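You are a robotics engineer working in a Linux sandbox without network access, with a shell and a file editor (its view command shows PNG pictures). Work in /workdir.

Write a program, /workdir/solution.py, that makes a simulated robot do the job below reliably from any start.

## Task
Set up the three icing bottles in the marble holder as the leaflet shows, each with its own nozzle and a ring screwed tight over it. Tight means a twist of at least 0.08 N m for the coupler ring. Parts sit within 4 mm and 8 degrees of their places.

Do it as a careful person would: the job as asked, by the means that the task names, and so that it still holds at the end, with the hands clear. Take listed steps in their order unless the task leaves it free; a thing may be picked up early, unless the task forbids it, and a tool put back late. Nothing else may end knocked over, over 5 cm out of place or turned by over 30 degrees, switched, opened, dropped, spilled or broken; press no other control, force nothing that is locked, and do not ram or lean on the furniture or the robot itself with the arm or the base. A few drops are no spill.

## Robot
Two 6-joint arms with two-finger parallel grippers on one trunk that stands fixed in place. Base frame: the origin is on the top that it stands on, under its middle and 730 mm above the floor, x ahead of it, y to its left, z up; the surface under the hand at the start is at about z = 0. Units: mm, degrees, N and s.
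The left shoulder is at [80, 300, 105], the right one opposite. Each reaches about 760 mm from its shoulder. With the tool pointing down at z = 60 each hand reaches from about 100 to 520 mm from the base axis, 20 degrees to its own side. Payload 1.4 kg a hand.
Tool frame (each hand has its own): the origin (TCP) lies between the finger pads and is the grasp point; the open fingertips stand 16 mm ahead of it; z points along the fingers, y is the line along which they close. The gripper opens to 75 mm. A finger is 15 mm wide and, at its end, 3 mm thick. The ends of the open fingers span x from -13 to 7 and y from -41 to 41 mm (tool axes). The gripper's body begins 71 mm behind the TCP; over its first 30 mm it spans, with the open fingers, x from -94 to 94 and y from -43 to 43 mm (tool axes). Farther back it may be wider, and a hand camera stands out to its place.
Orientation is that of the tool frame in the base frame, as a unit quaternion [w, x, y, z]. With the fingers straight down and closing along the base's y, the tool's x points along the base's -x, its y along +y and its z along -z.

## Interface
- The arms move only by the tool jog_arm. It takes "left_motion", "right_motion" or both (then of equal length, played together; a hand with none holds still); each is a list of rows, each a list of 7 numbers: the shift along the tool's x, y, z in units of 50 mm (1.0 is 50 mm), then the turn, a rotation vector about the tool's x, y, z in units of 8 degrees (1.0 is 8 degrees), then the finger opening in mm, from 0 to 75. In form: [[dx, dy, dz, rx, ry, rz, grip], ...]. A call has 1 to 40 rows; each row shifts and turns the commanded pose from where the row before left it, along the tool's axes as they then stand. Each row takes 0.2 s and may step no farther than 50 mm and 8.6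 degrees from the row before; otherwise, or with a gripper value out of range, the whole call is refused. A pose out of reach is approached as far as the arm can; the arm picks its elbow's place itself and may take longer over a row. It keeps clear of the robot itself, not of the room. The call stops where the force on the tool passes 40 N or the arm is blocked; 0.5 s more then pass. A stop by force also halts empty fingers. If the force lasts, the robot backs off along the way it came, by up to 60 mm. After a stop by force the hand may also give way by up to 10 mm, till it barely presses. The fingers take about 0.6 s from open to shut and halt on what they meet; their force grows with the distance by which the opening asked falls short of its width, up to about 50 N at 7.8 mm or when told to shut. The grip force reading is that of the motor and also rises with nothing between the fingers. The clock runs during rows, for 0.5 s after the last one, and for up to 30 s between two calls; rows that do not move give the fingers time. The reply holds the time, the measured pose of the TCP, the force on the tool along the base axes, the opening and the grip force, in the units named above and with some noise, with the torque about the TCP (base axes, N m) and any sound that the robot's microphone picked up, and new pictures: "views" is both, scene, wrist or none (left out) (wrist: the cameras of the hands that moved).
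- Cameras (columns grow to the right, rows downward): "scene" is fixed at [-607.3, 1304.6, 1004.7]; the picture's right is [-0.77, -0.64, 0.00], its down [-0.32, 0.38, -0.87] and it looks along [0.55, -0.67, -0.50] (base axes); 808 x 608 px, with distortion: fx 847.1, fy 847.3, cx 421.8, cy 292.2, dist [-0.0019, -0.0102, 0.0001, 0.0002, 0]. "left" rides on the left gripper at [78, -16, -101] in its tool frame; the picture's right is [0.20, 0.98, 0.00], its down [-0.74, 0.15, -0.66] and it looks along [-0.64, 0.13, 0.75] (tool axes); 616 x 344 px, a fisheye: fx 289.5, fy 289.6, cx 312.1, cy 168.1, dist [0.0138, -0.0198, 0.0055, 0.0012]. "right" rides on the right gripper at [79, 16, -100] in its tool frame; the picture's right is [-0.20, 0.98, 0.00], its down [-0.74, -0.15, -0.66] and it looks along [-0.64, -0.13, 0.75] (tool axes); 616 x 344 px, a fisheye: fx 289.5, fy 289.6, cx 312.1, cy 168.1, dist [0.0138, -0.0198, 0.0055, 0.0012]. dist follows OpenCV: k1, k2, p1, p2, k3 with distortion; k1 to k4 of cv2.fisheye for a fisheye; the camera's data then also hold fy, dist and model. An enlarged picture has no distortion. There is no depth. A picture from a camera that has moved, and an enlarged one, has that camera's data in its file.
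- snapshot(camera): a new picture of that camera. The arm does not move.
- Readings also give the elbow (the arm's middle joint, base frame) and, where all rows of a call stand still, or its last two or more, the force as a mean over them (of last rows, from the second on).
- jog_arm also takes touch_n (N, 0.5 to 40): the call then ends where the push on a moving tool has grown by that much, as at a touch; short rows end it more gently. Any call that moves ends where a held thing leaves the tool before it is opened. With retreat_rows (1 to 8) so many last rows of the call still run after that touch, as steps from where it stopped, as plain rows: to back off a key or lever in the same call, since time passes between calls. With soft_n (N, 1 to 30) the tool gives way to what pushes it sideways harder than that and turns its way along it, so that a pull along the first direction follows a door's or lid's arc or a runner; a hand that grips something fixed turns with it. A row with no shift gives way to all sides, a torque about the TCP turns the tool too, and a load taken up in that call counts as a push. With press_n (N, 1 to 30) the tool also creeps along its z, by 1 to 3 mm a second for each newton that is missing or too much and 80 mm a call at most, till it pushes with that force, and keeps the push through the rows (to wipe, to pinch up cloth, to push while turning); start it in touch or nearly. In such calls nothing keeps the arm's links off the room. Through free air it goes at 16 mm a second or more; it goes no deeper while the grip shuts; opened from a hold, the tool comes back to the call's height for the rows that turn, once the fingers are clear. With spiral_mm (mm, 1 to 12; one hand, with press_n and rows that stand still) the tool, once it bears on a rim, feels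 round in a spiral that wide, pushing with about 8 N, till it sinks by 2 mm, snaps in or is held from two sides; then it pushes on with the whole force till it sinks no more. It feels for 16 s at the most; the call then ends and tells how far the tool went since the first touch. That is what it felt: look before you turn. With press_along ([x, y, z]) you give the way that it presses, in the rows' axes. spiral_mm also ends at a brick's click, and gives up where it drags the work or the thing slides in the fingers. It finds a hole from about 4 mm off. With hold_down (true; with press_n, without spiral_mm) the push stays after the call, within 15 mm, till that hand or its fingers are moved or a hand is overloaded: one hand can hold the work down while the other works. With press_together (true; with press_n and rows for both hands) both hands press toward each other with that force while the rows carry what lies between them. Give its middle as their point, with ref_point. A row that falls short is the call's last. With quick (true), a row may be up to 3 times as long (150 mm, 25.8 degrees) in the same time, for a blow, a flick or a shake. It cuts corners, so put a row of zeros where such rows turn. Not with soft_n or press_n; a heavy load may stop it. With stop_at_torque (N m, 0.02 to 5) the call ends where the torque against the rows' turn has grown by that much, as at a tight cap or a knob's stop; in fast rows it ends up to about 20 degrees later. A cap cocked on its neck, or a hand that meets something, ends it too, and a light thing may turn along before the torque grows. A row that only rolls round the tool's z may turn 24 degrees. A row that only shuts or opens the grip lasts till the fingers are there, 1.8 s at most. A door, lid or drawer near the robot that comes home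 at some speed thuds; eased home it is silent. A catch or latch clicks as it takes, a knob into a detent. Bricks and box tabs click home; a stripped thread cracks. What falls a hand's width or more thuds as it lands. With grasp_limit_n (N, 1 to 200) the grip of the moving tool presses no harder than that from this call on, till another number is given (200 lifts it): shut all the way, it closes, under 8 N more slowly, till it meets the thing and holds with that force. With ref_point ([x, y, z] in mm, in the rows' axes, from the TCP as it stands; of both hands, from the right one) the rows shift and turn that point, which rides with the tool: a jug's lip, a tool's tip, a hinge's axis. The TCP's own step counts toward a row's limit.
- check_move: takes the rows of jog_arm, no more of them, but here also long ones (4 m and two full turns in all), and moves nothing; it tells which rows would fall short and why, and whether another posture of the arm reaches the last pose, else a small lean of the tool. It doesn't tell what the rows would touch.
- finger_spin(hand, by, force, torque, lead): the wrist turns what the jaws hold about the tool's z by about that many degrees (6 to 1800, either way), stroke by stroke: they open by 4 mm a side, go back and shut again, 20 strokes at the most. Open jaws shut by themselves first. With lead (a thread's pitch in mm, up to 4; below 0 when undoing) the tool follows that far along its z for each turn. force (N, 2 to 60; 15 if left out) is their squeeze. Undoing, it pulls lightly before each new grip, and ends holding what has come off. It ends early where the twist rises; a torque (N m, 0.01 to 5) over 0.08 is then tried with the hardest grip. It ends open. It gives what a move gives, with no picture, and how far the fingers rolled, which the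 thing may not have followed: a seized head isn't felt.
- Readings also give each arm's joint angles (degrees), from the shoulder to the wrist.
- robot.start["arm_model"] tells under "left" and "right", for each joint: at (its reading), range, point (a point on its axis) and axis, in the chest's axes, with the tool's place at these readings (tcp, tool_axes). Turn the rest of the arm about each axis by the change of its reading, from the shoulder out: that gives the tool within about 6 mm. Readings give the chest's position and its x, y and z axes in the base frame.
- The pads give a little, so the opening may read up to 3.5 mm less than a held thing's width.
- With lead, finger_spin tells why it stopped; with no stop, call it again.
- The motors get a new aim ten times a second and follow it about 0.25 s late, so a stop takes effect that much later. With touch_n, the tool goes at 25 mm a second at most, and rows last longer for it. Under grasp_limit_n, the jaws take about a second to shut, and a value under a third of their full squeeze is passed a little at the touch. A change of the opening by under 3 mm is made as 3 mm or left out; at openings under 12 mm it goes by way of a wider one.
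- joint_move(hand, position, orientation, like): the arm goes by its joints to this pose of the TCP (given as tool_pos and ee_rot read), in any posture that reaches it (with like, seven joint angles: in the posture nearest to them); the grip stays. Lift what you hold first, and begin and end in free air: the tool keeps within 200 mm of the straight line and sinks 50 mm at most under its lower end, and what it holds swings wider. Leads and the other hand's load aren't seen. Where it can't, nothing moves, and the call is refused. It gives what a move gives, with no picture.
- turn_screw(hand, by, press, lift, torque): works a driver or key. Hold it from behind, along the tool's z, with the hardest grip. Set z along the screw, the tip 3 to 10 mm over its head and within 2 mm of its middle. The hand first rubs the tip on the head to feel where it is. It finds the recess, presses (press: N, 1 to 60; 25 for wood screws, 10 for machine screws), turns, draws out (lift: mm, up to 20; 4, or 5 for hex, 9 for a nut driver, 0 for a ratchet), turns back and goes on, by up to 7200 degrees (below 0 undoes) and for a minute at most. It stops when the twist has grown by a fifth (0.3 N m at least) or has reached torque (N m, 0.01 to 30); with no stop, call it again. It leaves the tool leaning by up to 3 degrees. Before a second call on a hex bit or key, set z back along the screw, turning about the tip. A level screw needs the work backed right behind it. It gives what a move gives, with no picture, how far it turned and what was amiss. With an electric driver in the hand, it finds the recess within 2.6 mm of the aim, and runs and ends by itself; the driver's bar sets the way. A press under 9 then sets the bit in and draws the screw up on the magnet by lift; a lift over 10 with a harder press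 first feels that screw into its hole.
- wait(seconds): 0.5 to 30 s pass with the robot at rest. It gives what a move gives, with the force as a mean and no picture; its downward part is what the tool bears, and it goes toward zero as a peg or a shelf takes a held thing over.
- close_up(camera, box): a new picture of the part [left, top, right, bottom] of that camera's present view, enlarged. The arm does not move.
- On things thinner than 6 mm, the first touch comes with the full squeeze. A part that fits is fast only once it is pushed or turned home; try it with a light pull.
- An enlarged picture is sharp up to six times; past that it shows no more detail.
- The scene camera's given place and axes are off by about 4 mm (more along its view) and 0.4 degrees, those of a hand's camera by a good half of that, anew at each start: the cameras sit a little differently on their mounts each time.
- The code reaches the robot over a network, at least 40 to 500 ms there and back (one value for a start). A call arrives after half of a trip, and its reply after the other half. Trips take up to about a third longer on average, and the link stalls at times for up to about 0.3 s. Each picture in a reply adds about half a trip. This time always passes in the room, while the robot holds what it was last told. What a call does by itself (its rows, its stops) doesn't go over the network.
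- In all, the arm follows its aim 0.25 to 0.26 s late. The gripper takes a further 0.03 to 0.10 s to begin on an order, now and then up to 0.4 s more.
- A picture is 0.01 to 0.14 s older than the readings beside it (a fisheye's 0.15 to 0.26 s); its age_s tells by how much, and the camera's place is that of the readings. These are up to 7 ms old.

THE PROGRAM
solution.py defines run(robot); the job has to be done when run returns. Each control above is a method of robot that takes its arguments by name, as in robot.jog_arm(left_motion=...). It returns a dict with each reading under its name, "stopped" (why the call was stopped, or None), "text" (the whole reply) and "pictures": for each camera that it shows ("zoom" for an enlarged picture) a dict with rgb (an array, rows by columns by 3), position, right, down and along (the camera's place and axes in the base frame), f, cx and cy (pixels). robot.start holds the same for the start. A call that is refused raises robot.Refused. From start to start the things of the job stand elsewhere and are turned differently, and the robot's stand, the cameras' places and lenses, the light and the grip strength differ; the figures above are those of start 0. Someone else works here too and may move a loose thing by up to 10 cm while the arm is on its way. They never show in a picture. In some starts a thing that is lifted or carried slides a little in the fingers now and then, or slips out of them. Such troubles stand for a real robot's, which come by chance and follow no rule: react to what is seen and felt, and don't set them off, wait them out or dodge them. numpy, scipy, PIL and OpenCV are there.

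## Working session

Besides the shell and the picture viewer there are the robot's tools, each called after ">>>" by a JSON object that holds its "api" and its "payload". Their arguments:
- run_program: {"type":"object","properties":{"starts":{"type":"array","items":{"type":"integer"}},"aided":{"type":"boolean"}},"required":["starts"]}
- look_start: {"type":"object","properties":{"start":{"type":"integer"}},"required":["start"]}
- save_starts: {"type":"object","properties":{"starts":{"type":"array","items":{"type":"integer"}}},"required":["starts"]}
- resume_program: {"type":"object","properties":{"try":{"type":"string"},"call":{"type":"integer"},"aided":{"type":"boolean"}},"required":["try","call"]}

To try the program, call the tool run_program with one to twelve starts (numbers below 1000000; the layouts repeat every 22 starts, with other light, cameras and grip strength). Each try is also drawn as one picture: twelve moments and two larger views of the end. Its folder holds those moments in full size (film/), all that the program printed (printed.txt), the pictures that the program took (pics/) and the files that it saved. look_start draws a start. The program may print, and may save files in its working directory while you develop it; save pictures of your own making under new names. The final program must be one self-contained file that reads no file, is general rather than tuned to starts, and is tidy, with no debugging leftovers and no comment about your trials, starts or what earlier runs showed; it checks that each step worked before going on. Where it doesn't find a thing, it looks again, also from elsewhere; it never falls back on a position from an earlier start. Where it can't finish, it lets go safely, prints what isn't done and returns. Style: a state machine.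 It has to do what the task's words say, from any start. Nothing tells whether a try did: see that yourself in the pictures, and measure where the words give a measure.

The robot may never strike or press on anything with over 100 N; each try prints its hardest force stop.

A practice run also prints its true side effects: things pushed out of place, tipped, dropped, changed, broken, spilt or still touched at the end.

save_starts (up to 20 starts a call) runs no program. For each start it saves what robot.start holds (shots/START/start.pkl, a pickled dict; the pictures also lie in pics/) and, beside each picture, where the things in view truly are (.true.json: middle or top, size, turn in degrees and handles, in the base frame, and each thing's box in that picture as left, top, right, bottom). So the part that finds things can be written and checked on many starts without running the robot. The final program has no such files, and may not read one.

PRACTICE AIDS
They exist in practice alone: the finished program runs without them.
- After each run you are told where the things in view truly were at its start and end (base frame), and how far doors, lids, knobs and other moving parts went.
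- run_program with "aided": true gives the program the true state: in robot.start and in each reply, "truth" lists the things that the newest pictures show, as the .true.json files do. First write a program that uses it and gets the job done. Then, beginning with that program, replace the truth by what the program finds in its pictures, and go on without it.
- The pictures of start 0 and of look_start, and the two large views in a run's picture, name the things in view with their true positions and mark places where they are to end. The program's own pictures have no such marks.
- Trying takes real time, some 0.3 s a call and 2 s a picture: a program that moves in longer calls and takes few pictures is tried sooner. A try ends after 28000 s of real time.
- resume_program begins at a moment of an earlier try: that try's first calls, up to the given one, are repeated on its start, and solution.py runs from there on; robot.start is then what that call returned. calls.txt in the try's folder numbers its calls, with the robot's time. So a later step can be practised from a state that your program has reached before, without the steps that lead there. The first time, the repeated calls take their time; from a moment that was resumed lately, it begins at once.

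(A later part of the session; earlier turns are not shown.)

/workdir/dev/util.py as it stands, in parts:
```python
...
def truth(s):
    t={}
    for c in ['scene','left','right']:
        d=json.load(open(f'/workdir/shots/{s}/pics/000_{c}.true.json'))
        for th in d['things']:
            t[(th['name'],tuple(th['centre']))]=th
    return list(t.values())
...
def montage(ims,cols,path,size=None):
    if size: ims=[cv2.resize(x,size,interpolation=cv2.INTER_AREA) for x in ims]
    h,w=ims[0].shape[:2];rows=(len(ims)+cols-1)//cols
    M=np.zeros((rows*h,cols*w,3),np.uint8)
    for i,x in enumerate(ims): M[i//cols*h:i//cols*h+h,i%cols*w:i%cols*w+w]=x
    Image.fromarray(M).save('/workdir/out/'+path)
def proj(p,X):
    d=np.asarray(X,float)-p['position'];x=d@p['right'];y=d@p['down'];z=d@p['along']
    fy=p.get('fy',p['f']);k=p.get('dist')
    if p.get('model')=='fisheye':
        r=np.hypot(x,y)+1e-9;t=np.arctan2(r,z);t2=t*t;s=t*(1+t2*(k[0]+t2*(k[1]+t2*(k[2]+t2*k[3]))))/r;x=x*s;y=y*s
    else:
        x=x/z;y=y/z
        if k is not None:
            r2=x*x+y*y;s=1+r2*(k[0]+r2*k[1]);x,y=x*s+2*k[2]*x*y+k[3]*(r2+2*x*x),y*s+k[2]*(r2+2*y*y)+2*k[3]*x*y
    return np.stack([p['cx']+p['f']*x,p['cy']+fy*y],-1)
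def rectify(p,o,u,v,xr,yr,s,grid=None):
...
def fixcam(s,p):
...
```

View /workdir/out/a.png

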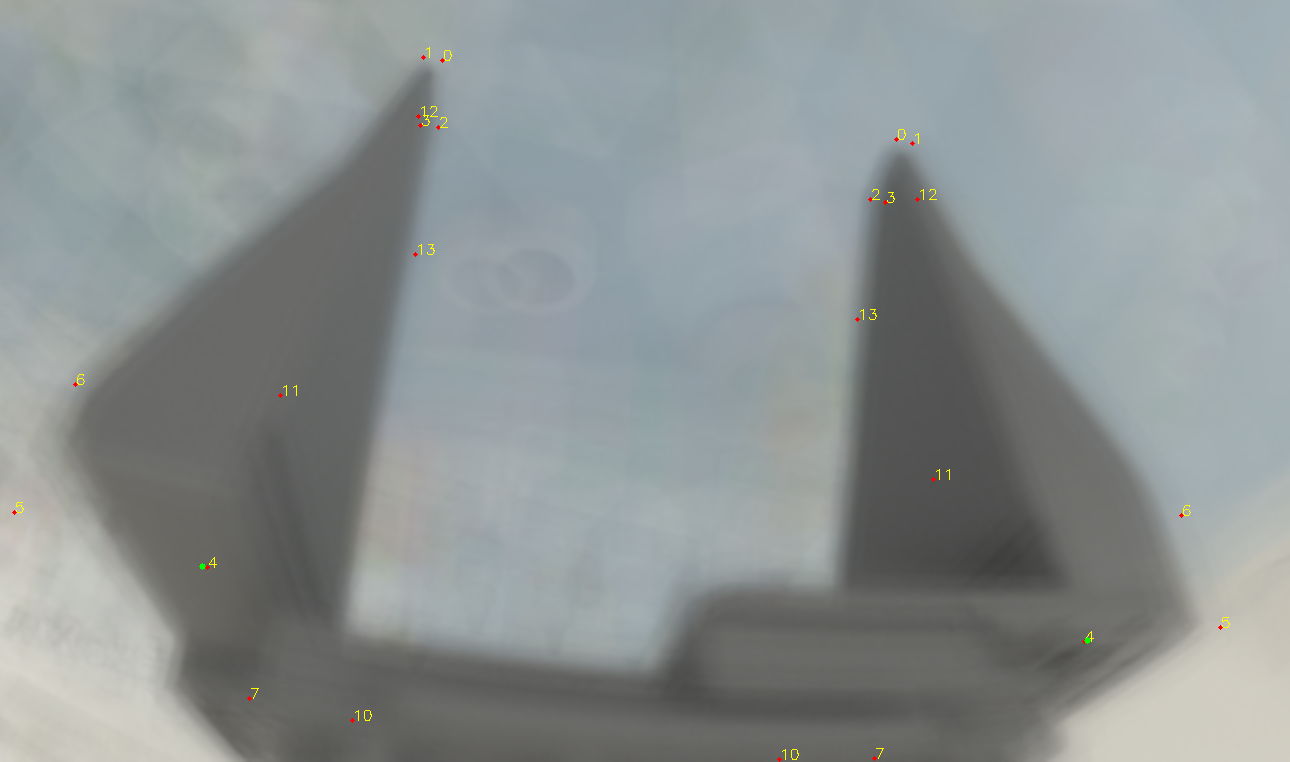

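```bash
mkdir -p /workdir/src; cd /workdir/src; cat > p1_base.py <<'EOF'
"""Sets up three icing bottles in the marble holder, each with its nozzle and a tight ring.

The job is a state machine (class Job).  It rests on four layers:
  shapes    the parts and the gripper as convex solids, for seeing and for keeping clear
  vision    finds things by colour and measures them by fitting their outlines
  planning  inverse kinematics, clearance, paths, grasps and screwing strokes
  arms      motion with friction compensation, calibrated against the holder
Lengths are in mm and angles in radians, unless a name says degrees.  A pose is a 4 x 4
matrix in the base frame; a part's origin is the middle of its underside.
"""
import heapq
import itertools
from dataclasses import dataclass, field

import cv2
import numpy as np
from numpy.linalg import inv, norm
from scipy.optimize import least_squares
from scipy.spatial import ConvexHull
from scipy.spatial.transform import Rotation

# What the leaflet shows: each bottle stands by the dot of its colour and has its own nozzle.
NOZZLE_FOR = {"pink": "silver", "yellow": "black", "green": "gold"}
POCKET_X = {"pink": -90.0, "yellow": 0.0, "green": 90.0}
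POCKET_Y, POCKET_FLOOR, HOLDER_TOP = 4.0, 8.0, 38.0

DEG = np.pi / 180
UP = np.array([0.0, 0.0, 1.0])


# ------------------------------------------------------------------------------ geometry

def turn(axis, angle):
    """Rotation matrices about the x, y or z axis (0, 1, 2)."""
    angle = np.asarray(angle, float)
    i, j = (axis + 1) % 3, (axis + 2) % 3
    rot = np.zeros(angle.shape + (3, 3))
    rot[..., axis, axis] = 1
    rot[..., i, i] = rot[..., j, j] = np.cos(angle)
    rot[..., j, i], rot[..., i, j] = np.sin(angle), -np.sin(angle)
    return rot


def frame(place=(0, 0, 0), rot=np.eye(3)):
    place = np.asarray(place, float)
    pose = np.zeros(np.broadcast_shapes(place.shape[:-1], rot.shape[:-2]) + (4, 4))
    pose[..., :3, :3], pose[..., :3, 3], pose[..., 3, 3] = rot, place, 1
    return pose


def turned(axis, angle):
    return frame(rot=turn(axis, angle))


def apply(pose, points):
    return np.asarray(points, float) @ pose[:3, :3].T + pose[:3, 3]


def nudged(pose, step):
    """The pose shifted by step[:3] and turned about its origin by step[3:]."""
    return frame(pose[:3, 3] + step[:3], Rotation.from_rotvec(step[3:]).as_matrix() @ pose[:3, :3])


def offset(pose, other):
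    """The step that takes the other pose to this one."""
    spin = Rotation.from_matrix(pose[:3, :3] @ other[:3, :3].T).as_rotvec()
    return np.r_[pose[:3, 3] - other[:3, 3], spin]


def unit(vectors):
    vectors = np.asarray(vectors, float)
    return vectors / (norm(vectors, axis=-1, keepdims=True) + 1e-12)


def heading(pose):
    return np.arctan2(pose[1, 0] - pose[0, 1], pose[0, 0] + pose[1, 1])


def lean(pose):
    return np.arccos(np.clip(pose[2, 2], -1, 1))


def doubt(mm, degrees, axes=np.eye(3)):
    """Covariance of a pose, from its spread along and about the given axes."""
    root = np.kron(np.eye(2), axes) * np.r_[np.ones(3) * mm, np.ones(3) * degrees * DEG]
    return root @ root.T


EOF
cat > p2_shapes.py <<'EOF'
# -------------------------------------------------------------------------------- shapes

# How each paint stands out from its surroundings, as a direction in log RGB.
CONTRAST = {name: unit(way) for name, way in {
    "pink": (1, -.7, -.3), "yellow": (.6, .3, -1), "green": (-.4, 1, -.7), "gold": (.4, .1, -1),
    "black": (-1, -1, -1), "white": (1, .6, .3), "marble": (1, .1, -.7), "silver": (0, 0, 0),
}.items()}


def circle(radius, z, middle=(0, 0), count=24):
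    angle = np.arange(count) * 2 * np.pi / count
    return np.c_[middle[0] + radius * np.cos(angle), middle[1] + radius * np.sin(angle),
                 np.full(count, float(z))]


def lathe(*profile):
    return np.vstack([circle(radius, z) for radius, z in profile])


def rounded_square(half, radius, z):
    arc = circle(radius, z, (half - radius, half - radius), 16)[:5]
    return np.vstack([arc @ turn(2, k * np.pi / 2).T for k in range(4)])


def corners(xs, ys, zs):
    return np.array(list(itertools.product(xs, ys, zs)), float)


def edge_samples(start, end, outward, face, other_face, paint, spacing):
    """Points along an edge, each with its direction, outward side, two faces and contrast.

    The edge shows where just one of its faces is turned to the eye; a printed line has a
    zero vector for its second face."""
    count = max(1, round(norm(end - start) / spacing))
    return [(start + (end - start) * (k + .5) / count, unit(end - start), outward, face,
             other_face, CONTRAST[paint]) for k in range(count)]


def printed_circle(radius, z, paint, middle=(0, 0), face=UP):
    loop = circle(radius, z, middle)
    return [sample for a, b in zip(loop, np.roll(loop, -1, axis=0)) for sample in
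            edge_samples(a, b, np.cross(b - a, UP), face, np.zeros(3), paint, 3)]


class Solid:
    """A convex body of one paint."""

    def __init__(self, points, paint):
        self.hull, self.paint = ConvexHull(points), paint
        self.points = self.hull.points[self.hull.vertices]
        self.planes = np.unique(self.hull.equations.round(5), axis=0)

    def edges(self, spacing):
        normals, samples = self.hull.equations[:, :3], []
        for face, (simplex, others) in enumerate(zip(self.hull.simplices, self.hull.neighbors)):
            for k, other in enumerate(others):
                a, b = normals[face], normals[other]
                if other > face and a @ b < .99999:
                    start, end = self.hull.points[np.delete(simplex, k)]
                    samples += edge_samples(start, end, a + b, a, b, self.paint, spacing)
        return samples

    def hides(self, eye, points, margin):
        """Which points lie in or behind the solid, grown by the margin, as seen from the eye."""
        at_eye = self.planes[:, :3] @ eye + self.planes[:, 3] - margin
        rate = (points - eye) @ self.planes[:, :3].T + 1e-9
        crossing = -at_eye / rate
        enters = np.where(rate < 0, crossing, 0).max(axis=1, initial=0)
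        leaves = np.where(rate > 0, crossing, 1).min(axis=1, initial=1)
        return enters < leaves


@dataclass
class Block:
    """A box with rounded upright edges, for clearance; its pose is its middle."""
    pose: np.ndarray
    half: np.ndarray
    rounding: float = 0.0

    @staticmethod
    def upright(half_x, half_y, low, high, rounding=0.0, at=(0, 0)):
        return Block(frame((*at, (low + high) / 2)),
                     np.array([half_x, half_y, (high - low) / 2]), rounding)

    @staticmethod
    def post(radius, low, high, at=(0, 0)):
        return Block.upright(radius, radius, low, high, radius, at)

    def moved(self, pose):
        return Block(pose @ self.pose, self.half, self.rounding)

    def distance(self, points):
        beyond = np.abs((points - self.pose[:3, 3]) @ self.pose[:3, :3]) - self.half
        flat = beyond[..., :2] + self.rounding
        side = norm(np.maximum(flat, 0), axis=-1) + np.minimum(flat.max(-1), 0) - self.rounding
        outside = np.hypot(np.maximum(side, 0), np.maximum(beyond[..., 2], 0))
        return outside + np.minimum(np.maximum(side, beyond[..., 2]), 0)


class Shape:
    """A rigid thing: its solids and edges to see it by, and blocks to keep clear of."""

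    def __init__(self, solids, lines=(), spacing=2.0, blocks=(), spots=()):
        self.solids, self.blocks, self.spots = solids, blocks, spots
        groups = [solid.edges(spacing) for solid in solids]
        for owner, samples in lines:
            groups[owner] += samples
        self.edges = np.array([sample for group in groups for sample in group])
        self.owner = np.repeat(np.arange(len(groups)), [len(group) for group in groups])
        self.points = np.vstack([solid.points for solid in solids])
        self.middle = (self.points.min(0) + self.points.max(0)) / 2
        self.radius = norm(self.points - self.middle, axis=1).max()

    def outline(self, eye):
        """The edge samples that show from the eye, which is given in the shape's frame."""
        sight = unit(eye - self.edges[:, 0])
        facing = np.einsum("nfk,nk->nf", self.edges[:, 3:5], sight) > 0
        shown = np.flatnonzero(facing[:, 0] != facing[:, 1])
        for index, solid in enumerate(self.solids):
            hidden = solid.hides(eye, self.edges[shown, 0], 0.2) & (self.owner[shown] != index)
            shown = shown[~hidden]
        return self.edges[shown]

    def hides(self, pose, eye, points, margin):
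        hidden = np.zeros(len(points), bool)
        aside = norm(np.cross(apply(pose, self.middle) - eye, unit(points - eye)), axis=1)
        near = aside < self.radius + margin
        if near.any():
            back = inv(pose)
            for solid in self.solids:
                hidden[near] |= solid.hides(apply(back, eye), apply(back, points[near]), margin)
        return hidden


def bottle_shape():
    band = rounded_square(21, 6, 66)
    fill_line = []
    for a, b in zip(band - .5 * UP, np.roll(band, -1, axis=0) - .5 * UP):
        fill_line += edge_samples(a, b, UP, unit(np.cross(b - a, UP)), np.zeros(3), "silver", 3)
    return {paint: Shape(
        [Solid(np.vstack([rounded_square(19.5, 5, 0), rounded_square(21, 6, 2), band]), paint),
         Solid(np.vstack([band, rounded_square(21, 6, 83), circle(12.5, 88)]), "white"),
         Solid(lathe((12.5, 88), (13.3, 93), (13.3, 102)), "white"),
         Solid(lathe((10, 102), (9.5, 108), (7.2, 112)), "white")],
        [(0, fill_line), (3, printed_circle(6, 112, paint))], 3,
        [Block.upright(21, 21, 0, 86, 6), Block.post(13.5, 86, 102), Block.post(10, 102, 112)])
        for paint in NOZZLE_FOR}


def nozzle_shape(paint):
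    return Shape([Solid(lathe((12.1, 1.2), (12.1, 12), (5.8, 42)), paint),
                  Solid(lathe((13.3, 0), (13.3, 1.2)), paint)],
                 blocks=[Block.post(13, 0, 16), Block.post(11, 16, 29), Block.post(8, 29, 42)])


def ring_shape():
    return Shape([Solid(lathe((18.5, 0), (18.5, 16), (16.5, 18)), "white")],
                 [(0, printed_circle(12.5, 18, "black")),
                  (0, printed_circle(14.5, 0, "black", face=-UP))],
                 blocks=[Block.post(18.5, 0, 18)])


def holder_shape():
    lines, spots = [], []
    for paint, x in POCKET_X.items():
        spots.append((paint, np.array([x, -34, HOLDER_TOP])))
        lines += printed_circle(8.05, HOLDER_TOP, paint, (x, -34))
        for k in range(4):
            side = frame((x, POCKET_Y, HOLDER_TOP), turn(2, k * np.pi / 2))
            out, chamfer = side[:3, 0], unit(UP - side[:3, 0])
            rim = apply(side, corners([24.75], [-17, 17], [0]))
            throat = apply(side, corners([21.75], [-17, 17], [-3]))
            lines += edge_samples(*rim, out, UP, chamfer, "black", 5)
            lines += edge_samples(*throat, out, chamfer, np.zeros(3), "black", 5)
    return Shape([Solid(corners((-140, 140), (-46, 46), (0, HOLDER_TOP)), "marble")],
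                 [(0, lines)], 5, [Block.upright(140, 46, 0, HOLDER_TOP)], spots)


def leaflet_shape():
    """The board on its stand; the printed bottles are its spots.  All behind it is kept out of."""
    board = frame((0, -96.5, 2), turn(0, 60 * DEG))
    spots = [(paint, apply(board, (x, y, 0))) for paint, x, y in (
        ("pink", -33, 193), ("yellow", 0, 186), ("green", 33, 178),
        ("pink", -33, 59), ("yellow", 0, 52), ("green", 33, 45))]
    return Shape([Solid(apply(board, corners((-210, 210), (0, 303), (-2, 0))), "white"),
                  Solid(corners((-210, 210), (-94, 96.5), (0, 2)), "marble")], (), 10,
                 [Block(board @ frame((0, 150, -60)), np.array([214, 158, 64])),
                  Block.upright(900, 100, 0, 900, at=(0, 230))], spots)


def finger_shape(side):
    """One finger in the tool frame, with its pad at y = 0."""
    tip = [(5, 0, 16), (5, 2.5, 16), (-6, 0, 16), (-6, 2.5, 16)]
    waist = [(7, 1, -16), (7, 7, -16), (-38, 1, -16), (-38, 7, -16)]
    root = [(7, 4, -70), (7, 22, -70), (7, 23, -55), (-94, 4, -70), (-94, 22, -70),
            (-94, 4, -55), (-94, 23, -55)]
    return Shape([Solid(np.array(points) * (1, side, 1), "black")
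                  for points in (tip + waist, waist + root)])


BOTTLES = bottle_shape()
NOZZLES = {paint: nozzle_shape(paint) for paint in NOZZLE_FOR.values()}
RING, HOLDER, LEAFLET = ring_shape(), holder_shape(), leaflet_shape()
FINGERS = {side: finger_shape(side) for side in (1, -1)}
PALM = Shape([Solid(np.vstack([corners((-94, 7), (-45, 45), (-95, -70)),
                               corners((-94, -50), (-45, 45), [-47])]), "black")], spacing=50)


EOF
cat > p3_vision.py <<'EOF'
# -------------------------------------------------------------------------------- vision

MAP_CELL = 3.0
MAP_XY = np.stack(np.meshgrid(np.arange(-200, 930, MAP_CELL), np.arange(-870, 870, MAP_CELL),
                              indexing="ij"), -1)


def sample(image, pixels):
    """Bilinear lookup; pixels outside the picture give zero."""
    grid = pixels.astype(np.float32).reshape(len(pixels), -1, 2)
    return cv2.remap(image, grid, None, cv2.INTER_LINEAR).reshape(pixels.shape[:-1] + image.shape[2:])


def blur(image, sigma):
    return cv2.GaussianBlur(image.astype(np.float32), (0, 0), sigma)


def reported_pose(picture):
    axes = np.c_[picture["right"], picture["down"], picture["along"]]
    return frame(picture["position"], Rotation.from_matrix(axes).as_matrix())


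class View:
    """A picture, the pose it was taken from, and the robot's own parts that may be in it."""

    def __init__(self, camera, picture, pose, shapes=(), balls=np.zeros((0, 4)), scale=1.0):
        self.camera, self.pose, self.eye = camera, pose, pose[:3, 3]
        self.correction = pose @ inv(reported_pose(picture))
        self.shapes, self.balls = list(shapes), balls
        self.focal = np.array([picture["f"], picture.get("fy", picture["f"])]) * scale
        self.centre = (np.array([picture["cx"], picture["cy"]]) + .5) * scale - .5
        self.fisheye = picture.get("model") == "fisheye"
        self.distortion = picture.get("dist", np.zeros(4))
        self.rgb = blur(cv2.resize(np.asarray(picture["rgb"]), None, fx=scale, fy=scale,
                                   interpolation=cv2.INTER_AREA), 0.7)
        self.size = np.array(self.rgb.shape[1::-1])
        self.log = np.log(self.rgb + 20)
        self.slopes, self.masks = {}, {}

    def project(self, points):
        local = (points - self.eye) @ self.pose[:3, :3]
        radius, k = np.hypot(local[..., 0], local[..., 1]) + 1e-9, self.distortion
        if self.fisheye:
            t = np.minimum(np.arctan2(radius, local[..., 2]), 1.5)
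            t = t * (1 + t**2 * (k[0] + t**2 * (k[1] + t**2 * (k[2] + t**2 * k[3]))))
        else:
            t = np.minimum(radius / np.maximum(local[..., 2], 1e-6), 4)
            square = np.minimum(t**2, 1)
            t = t * (1 + square * (k[0] + square * k[1]))
        return self.centre + self.focal * local[..., :2] * (t / radius)[..., None]

    def pixel_size(self, point):
        return norm(point - self.eye) / self.focal[0]

    def within(self, pixels, border=4):
        inside = ((pixels >= border) & (pixels < self.size - border)).all(-1)
        return inside & (not self.fisheye or norm(pixels - self.centre, axis=-1) < .5 * self.size[0])

    def sees(self, points, others):
        """Which points are in the picture and hidden by neither the robot nor the other things."""
        clear = self.within(self.project(points))
        for shape, pose in self.shapes + others:
            clear &= ~shape.hides(pose, self.eye, points, 1.0)
        rays, to_balls = unit(points - self.eye), self.balls[:, :3] - self.eye
        along = np.clip(rays @ to_balls.T, 0, norm(points - self.eye, axis=1)[:, None])
        gap = norm(rays[:, None] * along[..., None] - to_balls, axis=-1)
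        return clear & (gap > self.balls[:, 3]).all(1)

    def edge_strength(self, pixels, normals, contrast, sigma):
        """How well the picture shows an edge of the given direction and contrast at the pixels."""
        if sigma not in self.slopes:
            smooth = blur(self.log, sigma) if sigma else self.log
            self.slopes[sigma] = [cv2.Sobel(smooth, cv2.CV_32F, *way) * (1 + sigma / 2) / 8
                                  for way in ((1, 0), (0, 1))]
        right, down = (sample(slope, pixels) for slope in self.slopes[sigma])
        nx, ny = normals.astype(np.float32).T[..., None, None]
        across, along = right * nx + down * ny, down * nx - right * ny
        expected = -np.einsum("nsc,nc->ns", across, contrast.astype(np.float32))
        total, sideways = (np.einsum("nsc,nsc->ns", v, v) for v in (across, along))
        unexpected = np.where(contrast.any(1), .25, .8)[:, None] * np.sqrt(total)
        return np.maximum(expected, unexpected) * (total / (total + 2 * sideways + 1e-9))**2

    def mask(self, paint):
        """Where the picture shows a paint, or the table.  Hues are taken against the table's."""
        if not self.masks:
            red, green, blue = np.moveaxis(np.log(self.rgb + 8), -1, 0)
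            warm, leafy, light = red - blue, green - (red + blue) / 2, (red + green + blue) / 3
            bluish = (warm < -.15) & (light > 3.9) & (np.abs(leafy) < .18)
            if bluish.mean() > .02:
                warm, leafy, light = (c - np.median(c[bluish]) for c in (warm, leafy, light))
            else:
                warm, light = warm + .4, light - np.median(light)
            plain = cv2.medianBlur(self.rgb.astype(np.uint8), 21).astype(np.float32)
            grey = (warm > .2) & (warm < .8) & (np.abs(leafy + .04) < .13)
            self.masks = {
                "table": (np.abs(warm) < .2) & (np.abs(leafy) < .07) & (light > -.7),
                "pink": (leafy < -.19) & (warm > .4),
                "yellow": (warm > .9) & (leafy > .05) & (red > green - .1),
                "green": (leafy > .16) & (green > red + .12),
                "black": light < -.8,
                "white": grey & (light > -.25),
                "marble": grey,
                "silver": (warm < .75) & (np.abs(leafy) < .15) & (light > -.9) & (light < .6)
                & ~(grey & (light > .2)),
                "detail": np.clip(norm(self.log - np.log(plain + 20), axis=-1) * 4 - .2, 0, 1)}
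            self.masks["gold"] = self.masks["yellow"]
        return self.masks[paint].astype(np.float32)

    def plan(self, image, z):
        """The image laid out on the table's map, as if all it shows were at this height."""
        points = np.dstack([MAP_XY, np.full(MAP_XY.shape[:2], float(z))])
        pixels = self.project(points)
        return sample(image, pixels) * (self.within(pixels) & (unit(self.eye - points)[..., 2] > .2))

    def uncovered(self, others):
        """An image that is 0 on the robot and on the other things, and 1 elsewhere."""
        image = np.ones(self.rgb.shape[:2], np.float32)
        ball = unit(corners(*[(-1, -.4, .4, 1)] * 3))
        bodies = [row[:3] + row[3] * ball for row in self.balls if norm(row[:3] - self.eye) > row[3]]
        bodies += [apply(pose, solid.points + 4 * unit(solid.points - solid.points.mean(0)))
                   for shape, pose in self.shapes + others for solid in shape.solids]
        for points in bodies:
            if (unit(points - self.eye) @ self.pose[:3, 2]).mean() > .25:
                cv2.fillConvexPoly(image, cv2.convexHull(self.project(points).astype(np.int32)), 0)
        return image


@dataclass
class Sighting:
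    pose: np.ndarray
    match: float = 0.0      # share of the outline in view that lies on edges of the picture
    shown: float = 0.0      # share of the outline that is in view
    information: np.ndarray = None


class Outline:
    """A shape's visible outline at a pose, in a view."""

    def __init__(self, view, shape, pose, others, most=400):
        edges = shape.outline(apply(inv(pose), view.eye))
        clear = view.sees(apply(pose, edges[:, 0]), others)
        edges = edges[clear][::clear.sum() // most + 1]
        self.shown, self.count, self.contrast = clear.mean(), len(edges), edges[:, 5]
        points = apply(pose, edges[:, 0])
        self.pixels = view.project(points)
        shift = np.stack([view.project(points + .01 * axis) - self.pixels for axis in np.eye(3)], -1) * 100
        along, outward = (np.einsum("npk,nk->np", shift, edges[:, k] @ pose[:3, :3].T) for k in (1, 2))
        self.weight = np.minimum(norm(along, axis=1) * view.pixel_size(pose[:3, 3]), 1)
        self.normals = unit(along[:, ::-1] * (1, -1))
        self.normals *= np.where((self.normals * outward).sum(1) < 0, -1, 1)[:, None]
        # How each pixel moves with a small step of the pose.
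        self.motion = np.concatenate([shift, np.cross((points - pose[:3, 3])[:, None], shift)], -1)

    def across(self, distances):
        return self.pixels[:, None] + self.normals[:, None] * distances[..., None]

    def match(self, strength):
        return self.weight @ np.tanh(strength / .02) / self.weight.sum()


def rough_poses(view, shape, guess, spread, others, keep):
    """Slides the outline over the picture, for a number of poses drawn around the guess."""
    outline = Outline(view, shape, guess, others, 90)
    if outline.count < 8:
        return []
    slide = outline.motion.mean(0)
    scatter = slide @ spread @ slide.T + np.eye(2)
    gain = spread @ slide.T @ inv(scatter)
    reach = min(2.5 * np.sqrt(np.linalg.eigvalsh(scatter)[-1]), 120)
    step = max(2, int(np.ceil(reach / 18)))
    ticks = np.arange(-(reach // step), reach // step + 1) * step
    shifts = np.stack(np.meshgrid(ticks, ticks), -1).reshape(-1, 2)
    unlikely = ((shifts @ inv(scatter)) * shifts).sum(1)
    shifts, unlikely = shifts[unlikely < 8], unlikely[unlikely < 8]
    draws = np.random.default_rng(0).multivariate_normal(np.zeros(6), spread, 40)
    draws = np.vstack([np.zeros(6), draws - draws @ slide.T @ gain.T])
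    change = np.einsum("np,npk,dk->dn", outline.normals, outline.motion, draws)
    tried, found = [], []
    for draw, moved in zip(draws, change):
        if any(np.std(moved - other) < .55 * step for other in tried):
            continue
        tried.append(moved)
        variant = Outline(view, shape, nudged(guess, draw), others, 90)
        if variant.count >= 8:
            strength = view.edge_strength(variant.pixels[:, None] + shifts, variant.normals,
                                          variant.contrast, .6 * step)
            score = variant.match(strength / 2) - .008 * unlikely
            found.append((score.max(), nudged(guess, draw + gain @ shifts[score.argmax()])))
    return [pose for _, pose in sorted(found, key=lambda item: -item[0])[:keep]]


def refine(view, shape, pose, guess, spread, others):
    """Pulls the outline onto the picture's edges, with the guess as a prior."""
    prior, window = inv(spread), np.arange(-2.5, 2.6, .5)
    for reach in (5, 4, 3, 2, 2, 1.5, 1.5):
        outline = Outline(view, shape, pose, others)
        if outline.count < 8:
            return Sighting(guess)
        steps = np.arange(-2 * reach, 2 * reach + .1, .5)
        strength = view.edge_strength(outline.across(steps), outline.normals, outline.contrast, 0)
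        best = (strength * np.exp(-.5 * (steps / reach)**2)).argmax(1)
        miss = steps[best]
        for _ in range(2):
            colours = sample(view.rgb, outline.across(miss[:, None] + window))
            jump = (colours[:, 8] - colours[:, 2])[:, None]
            slope = np.maximum((np.diff(colours, axis=1) * jump).sum(-1), 0)**2 + 1e-9
            miss = miss + slope @ (window[1:] - .25) / slope.sum(1)
        weight = outline.weight * np.tanh(strength[np.arange(len(best)), best] / .02)**2
        weight = 2 * weight / (1 + (miss / (.35 * reach))**2)
        rows = np.einsum("np,npk->nk", outline.normals, outline.motion)
        information = rows.T @ (rows * weight[:, None])
        pull = rows.T @ (weight * miss) - prior @ offset(pose, guess)
        pose = nudged(pose, np.linalg.solve(information + prior, pull))
    on_edge = strength[np.arange(len(best)), best] * (np.abs(miss) < 1.3)
    return Sighting(pose, outline.match(on_edge), outline.shown, information)


def measure(view, shape, guess, spread, others=(), keep=3):
    """The pose near the guess at which the shape's outline fits the view best."""
    others = list(others)
    fits = [refine(view, shape, pose, guess, spread, others)
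            for pose in rough_poses(view, shape, guess, spread, others, keep)]
    return max(fits, key=lambda fit: fit.match, default=Sighting(guess))


def paint_share(view, shape, pose, others):
    """How much of the shape's main solid shows its paint, just inside its outline."""
    solid = shape.solids[0]
    points = apply(pose, shape.edges[shape.owner == 0, 0][::3])
    facing = (shape.edges[shape.owner == 0, 3][::3] @ pose[:3, :3].T * unit(view.eye - points)).sum(1)
    points = points[(facing > .15) & view.sees(points, others)]
    return sample(view.mask(solid.paint), view.project(points)).mean() if len(points) else 0.0


def peaks(plan, size, floor, most):
    """Places on the map where a patch of about this size stands out, the strongest first."""
    sigma = size / MAP_CELL / 3
    relief = blur(plan, sigma) - blur(plan, 2.5 * sigma)
    window = np.ones((2 * int(2 * sigma) + 1,) * 2, np.uint8)
    top = (relief == cv2.dilate(relief, window)) & (relief > floor)
    return MAP_XY[top][np.argsort(-relief[top])[:most]]


def spot_poses(view, shape, slack):
    """Poses on the table at which the shape's coloured spots fall on such spots of the view."""
    model = np.array([complex(*point[:2]) for _, point in shape.spots])
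    seen = [peaks(view.plan(view.mask(paint), point[2]), 18, .08, 14) @ (1, 1j)
            for paint, point in shape.spots]
    found = {}
    for i, j in itertools.combinations(range(len(model)), 2):
        for a, b in itertools.product(seen[i], seen[j]):
            spin = (b - a) / (model[j] - model[i])
            if abs(abs(spin) - 1) * abs(model[j] - model[i]) > slack:
                continue
            expected = a + spin * (model - model[i])
            nearest = np.array([min(places, key=lambda p: abs(p - at), default=np.inf)
                                for places, at in zip(seen, expected)])
            hit = np.abs(nearest - expected) < slack
            ours, theirs = model[hit], nearest[hit]
            angle = np.angle(np.vdot(ours - ours.mean(), theirs - theirs.mean()))
            origins = theirs - ours * np.exp(1j * angle)
            if 2 * hit.sum() >= len(model):
                pose = frame((origins.mean().real, origins.mean().imag, 0), turn(2, angle))
                found[tuple(theirs)] = (origins.std() / slack - hit.sum(), pose)
    return [pose for _, pose in sorted(found.values(), key=lambda item: item[0])[:4]]


EOF
cd ../dev; cat > load.py <<'EOF'
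import glob
for _f in sorted(glob.glob('/workdir/src/p*.py')):
    exec(compile(open(_f).read(),_f,'exec'))
from util import truth,start,montage,rectify,fixcam
import pickle,sys,time
np.set_printoptions(precision=2,suppress=True,linewidth=200)
def shape_of(n):
    w=n.split()[0]
    return {'marble':HOLDER,'leaflet':LEAFLET,'coupler':RING,**BOTTLES,**NOZZLES}[w]
def tpose(t): return frame(t['centre'][:2]+[t['foot_top_z'][0]],turn(2,t['yaw']*DEG))
def draw(view,items,k=1,crop=None):
    im=cv2.resize(view.rgb.clip(0,255).astype(np.uint8),None,fx=k,fy=k,interpolation=cv2.INTER_CUBIC)
    for sh,pose,others,col in items:
        o=Outline(view,sh,pose,list(others))
        for p in o.pixels: cv2.circle(im,tuple(((p+.5)*k-.5).round().astype(int).tolist()),0 if k<2 else 1,col,-1)
    if crop is not None:
        c=(view.project(apply(items[0][1],items[0][0].middle))*k);im=cv2.getRectSubPix(im,(crop,crop),(float(round(c[0]))+.5,float(round(c[1]))+.5))
    return im
EOF
cat > t1.py <<'EOF'
from load import *
# leaflet lean and spot places
best=[]
data=[]
for s in range(40):
    t=[t for t in truth(s) if t['name']=='leaflet']
    if t: data.append((tpose(t[0]),fixcam(s,start(s)['pictures']['scene'])[0]))
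for ang in(58,60,61,62,63,64,66):
    B=frame((0,-96.5,2),turn(0,ang*DEG));ims=[]
    for T,p in data:
        W=T@B;ims.append(rectify(p,W[:3,3],W[:3,0],W[:3,1],(-230,230),(-20,320),1.5))
    med=np.median(np.array(ims),0).astype(np.uint8);best.append((cv2.Laplacian(med,cv2.CV_32F).std(),ang,med));print(ang,best[-1][0])
_,ang,med=max(best,key=lambda b:b[0]);montage([med],1,'a.png')
r,g,b=np.moveaxis(np.log(med+8.),-1,0);warm=r-b+.35;leafy=g-(r+b)/2-.05
for n,m in(('pink',(leafy<-.19)&(warm>.4)),('yellow',(warm>.9)&(leafy>.05)&(r>g-.1)),('green',(leafy>.16)&(g>r+.12))):
    k,l,st,c=cv2.connectedComponentsWithStats(m.astype(np.uint8))
    print(n,[(round(c[i][0]/1.5-230),round(320-c[i][1]/1.5),int(st[i,4]/2.25)) for i in range(1,k) if st[i,4]>100])
G=med.astype(float).mean(2);print('top',320-np.argmax(np.abs(np.diff(G[:40,450:600].mean(1))))/1.5,'bot',320-(460+np.argmax(np.abs(np.diff(G[460:,100:600].mean(1)))))/1.5)
EOF
python3 t1.py
```

```text
58 7.411525
60 6.4805512
61 6.258949
62 6.832008
63 6.9872155
64 7.0544004
66 7.037568
pink [(-40, 201, 504), (-39, 72, 308)]
yellow [(103, 256, 51), (-2, 195, 521), (-4, 65, 304)]
green [(33, 189, 398), (33, 60, 307)]
top 302.6666666666667 bot 2.0
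```

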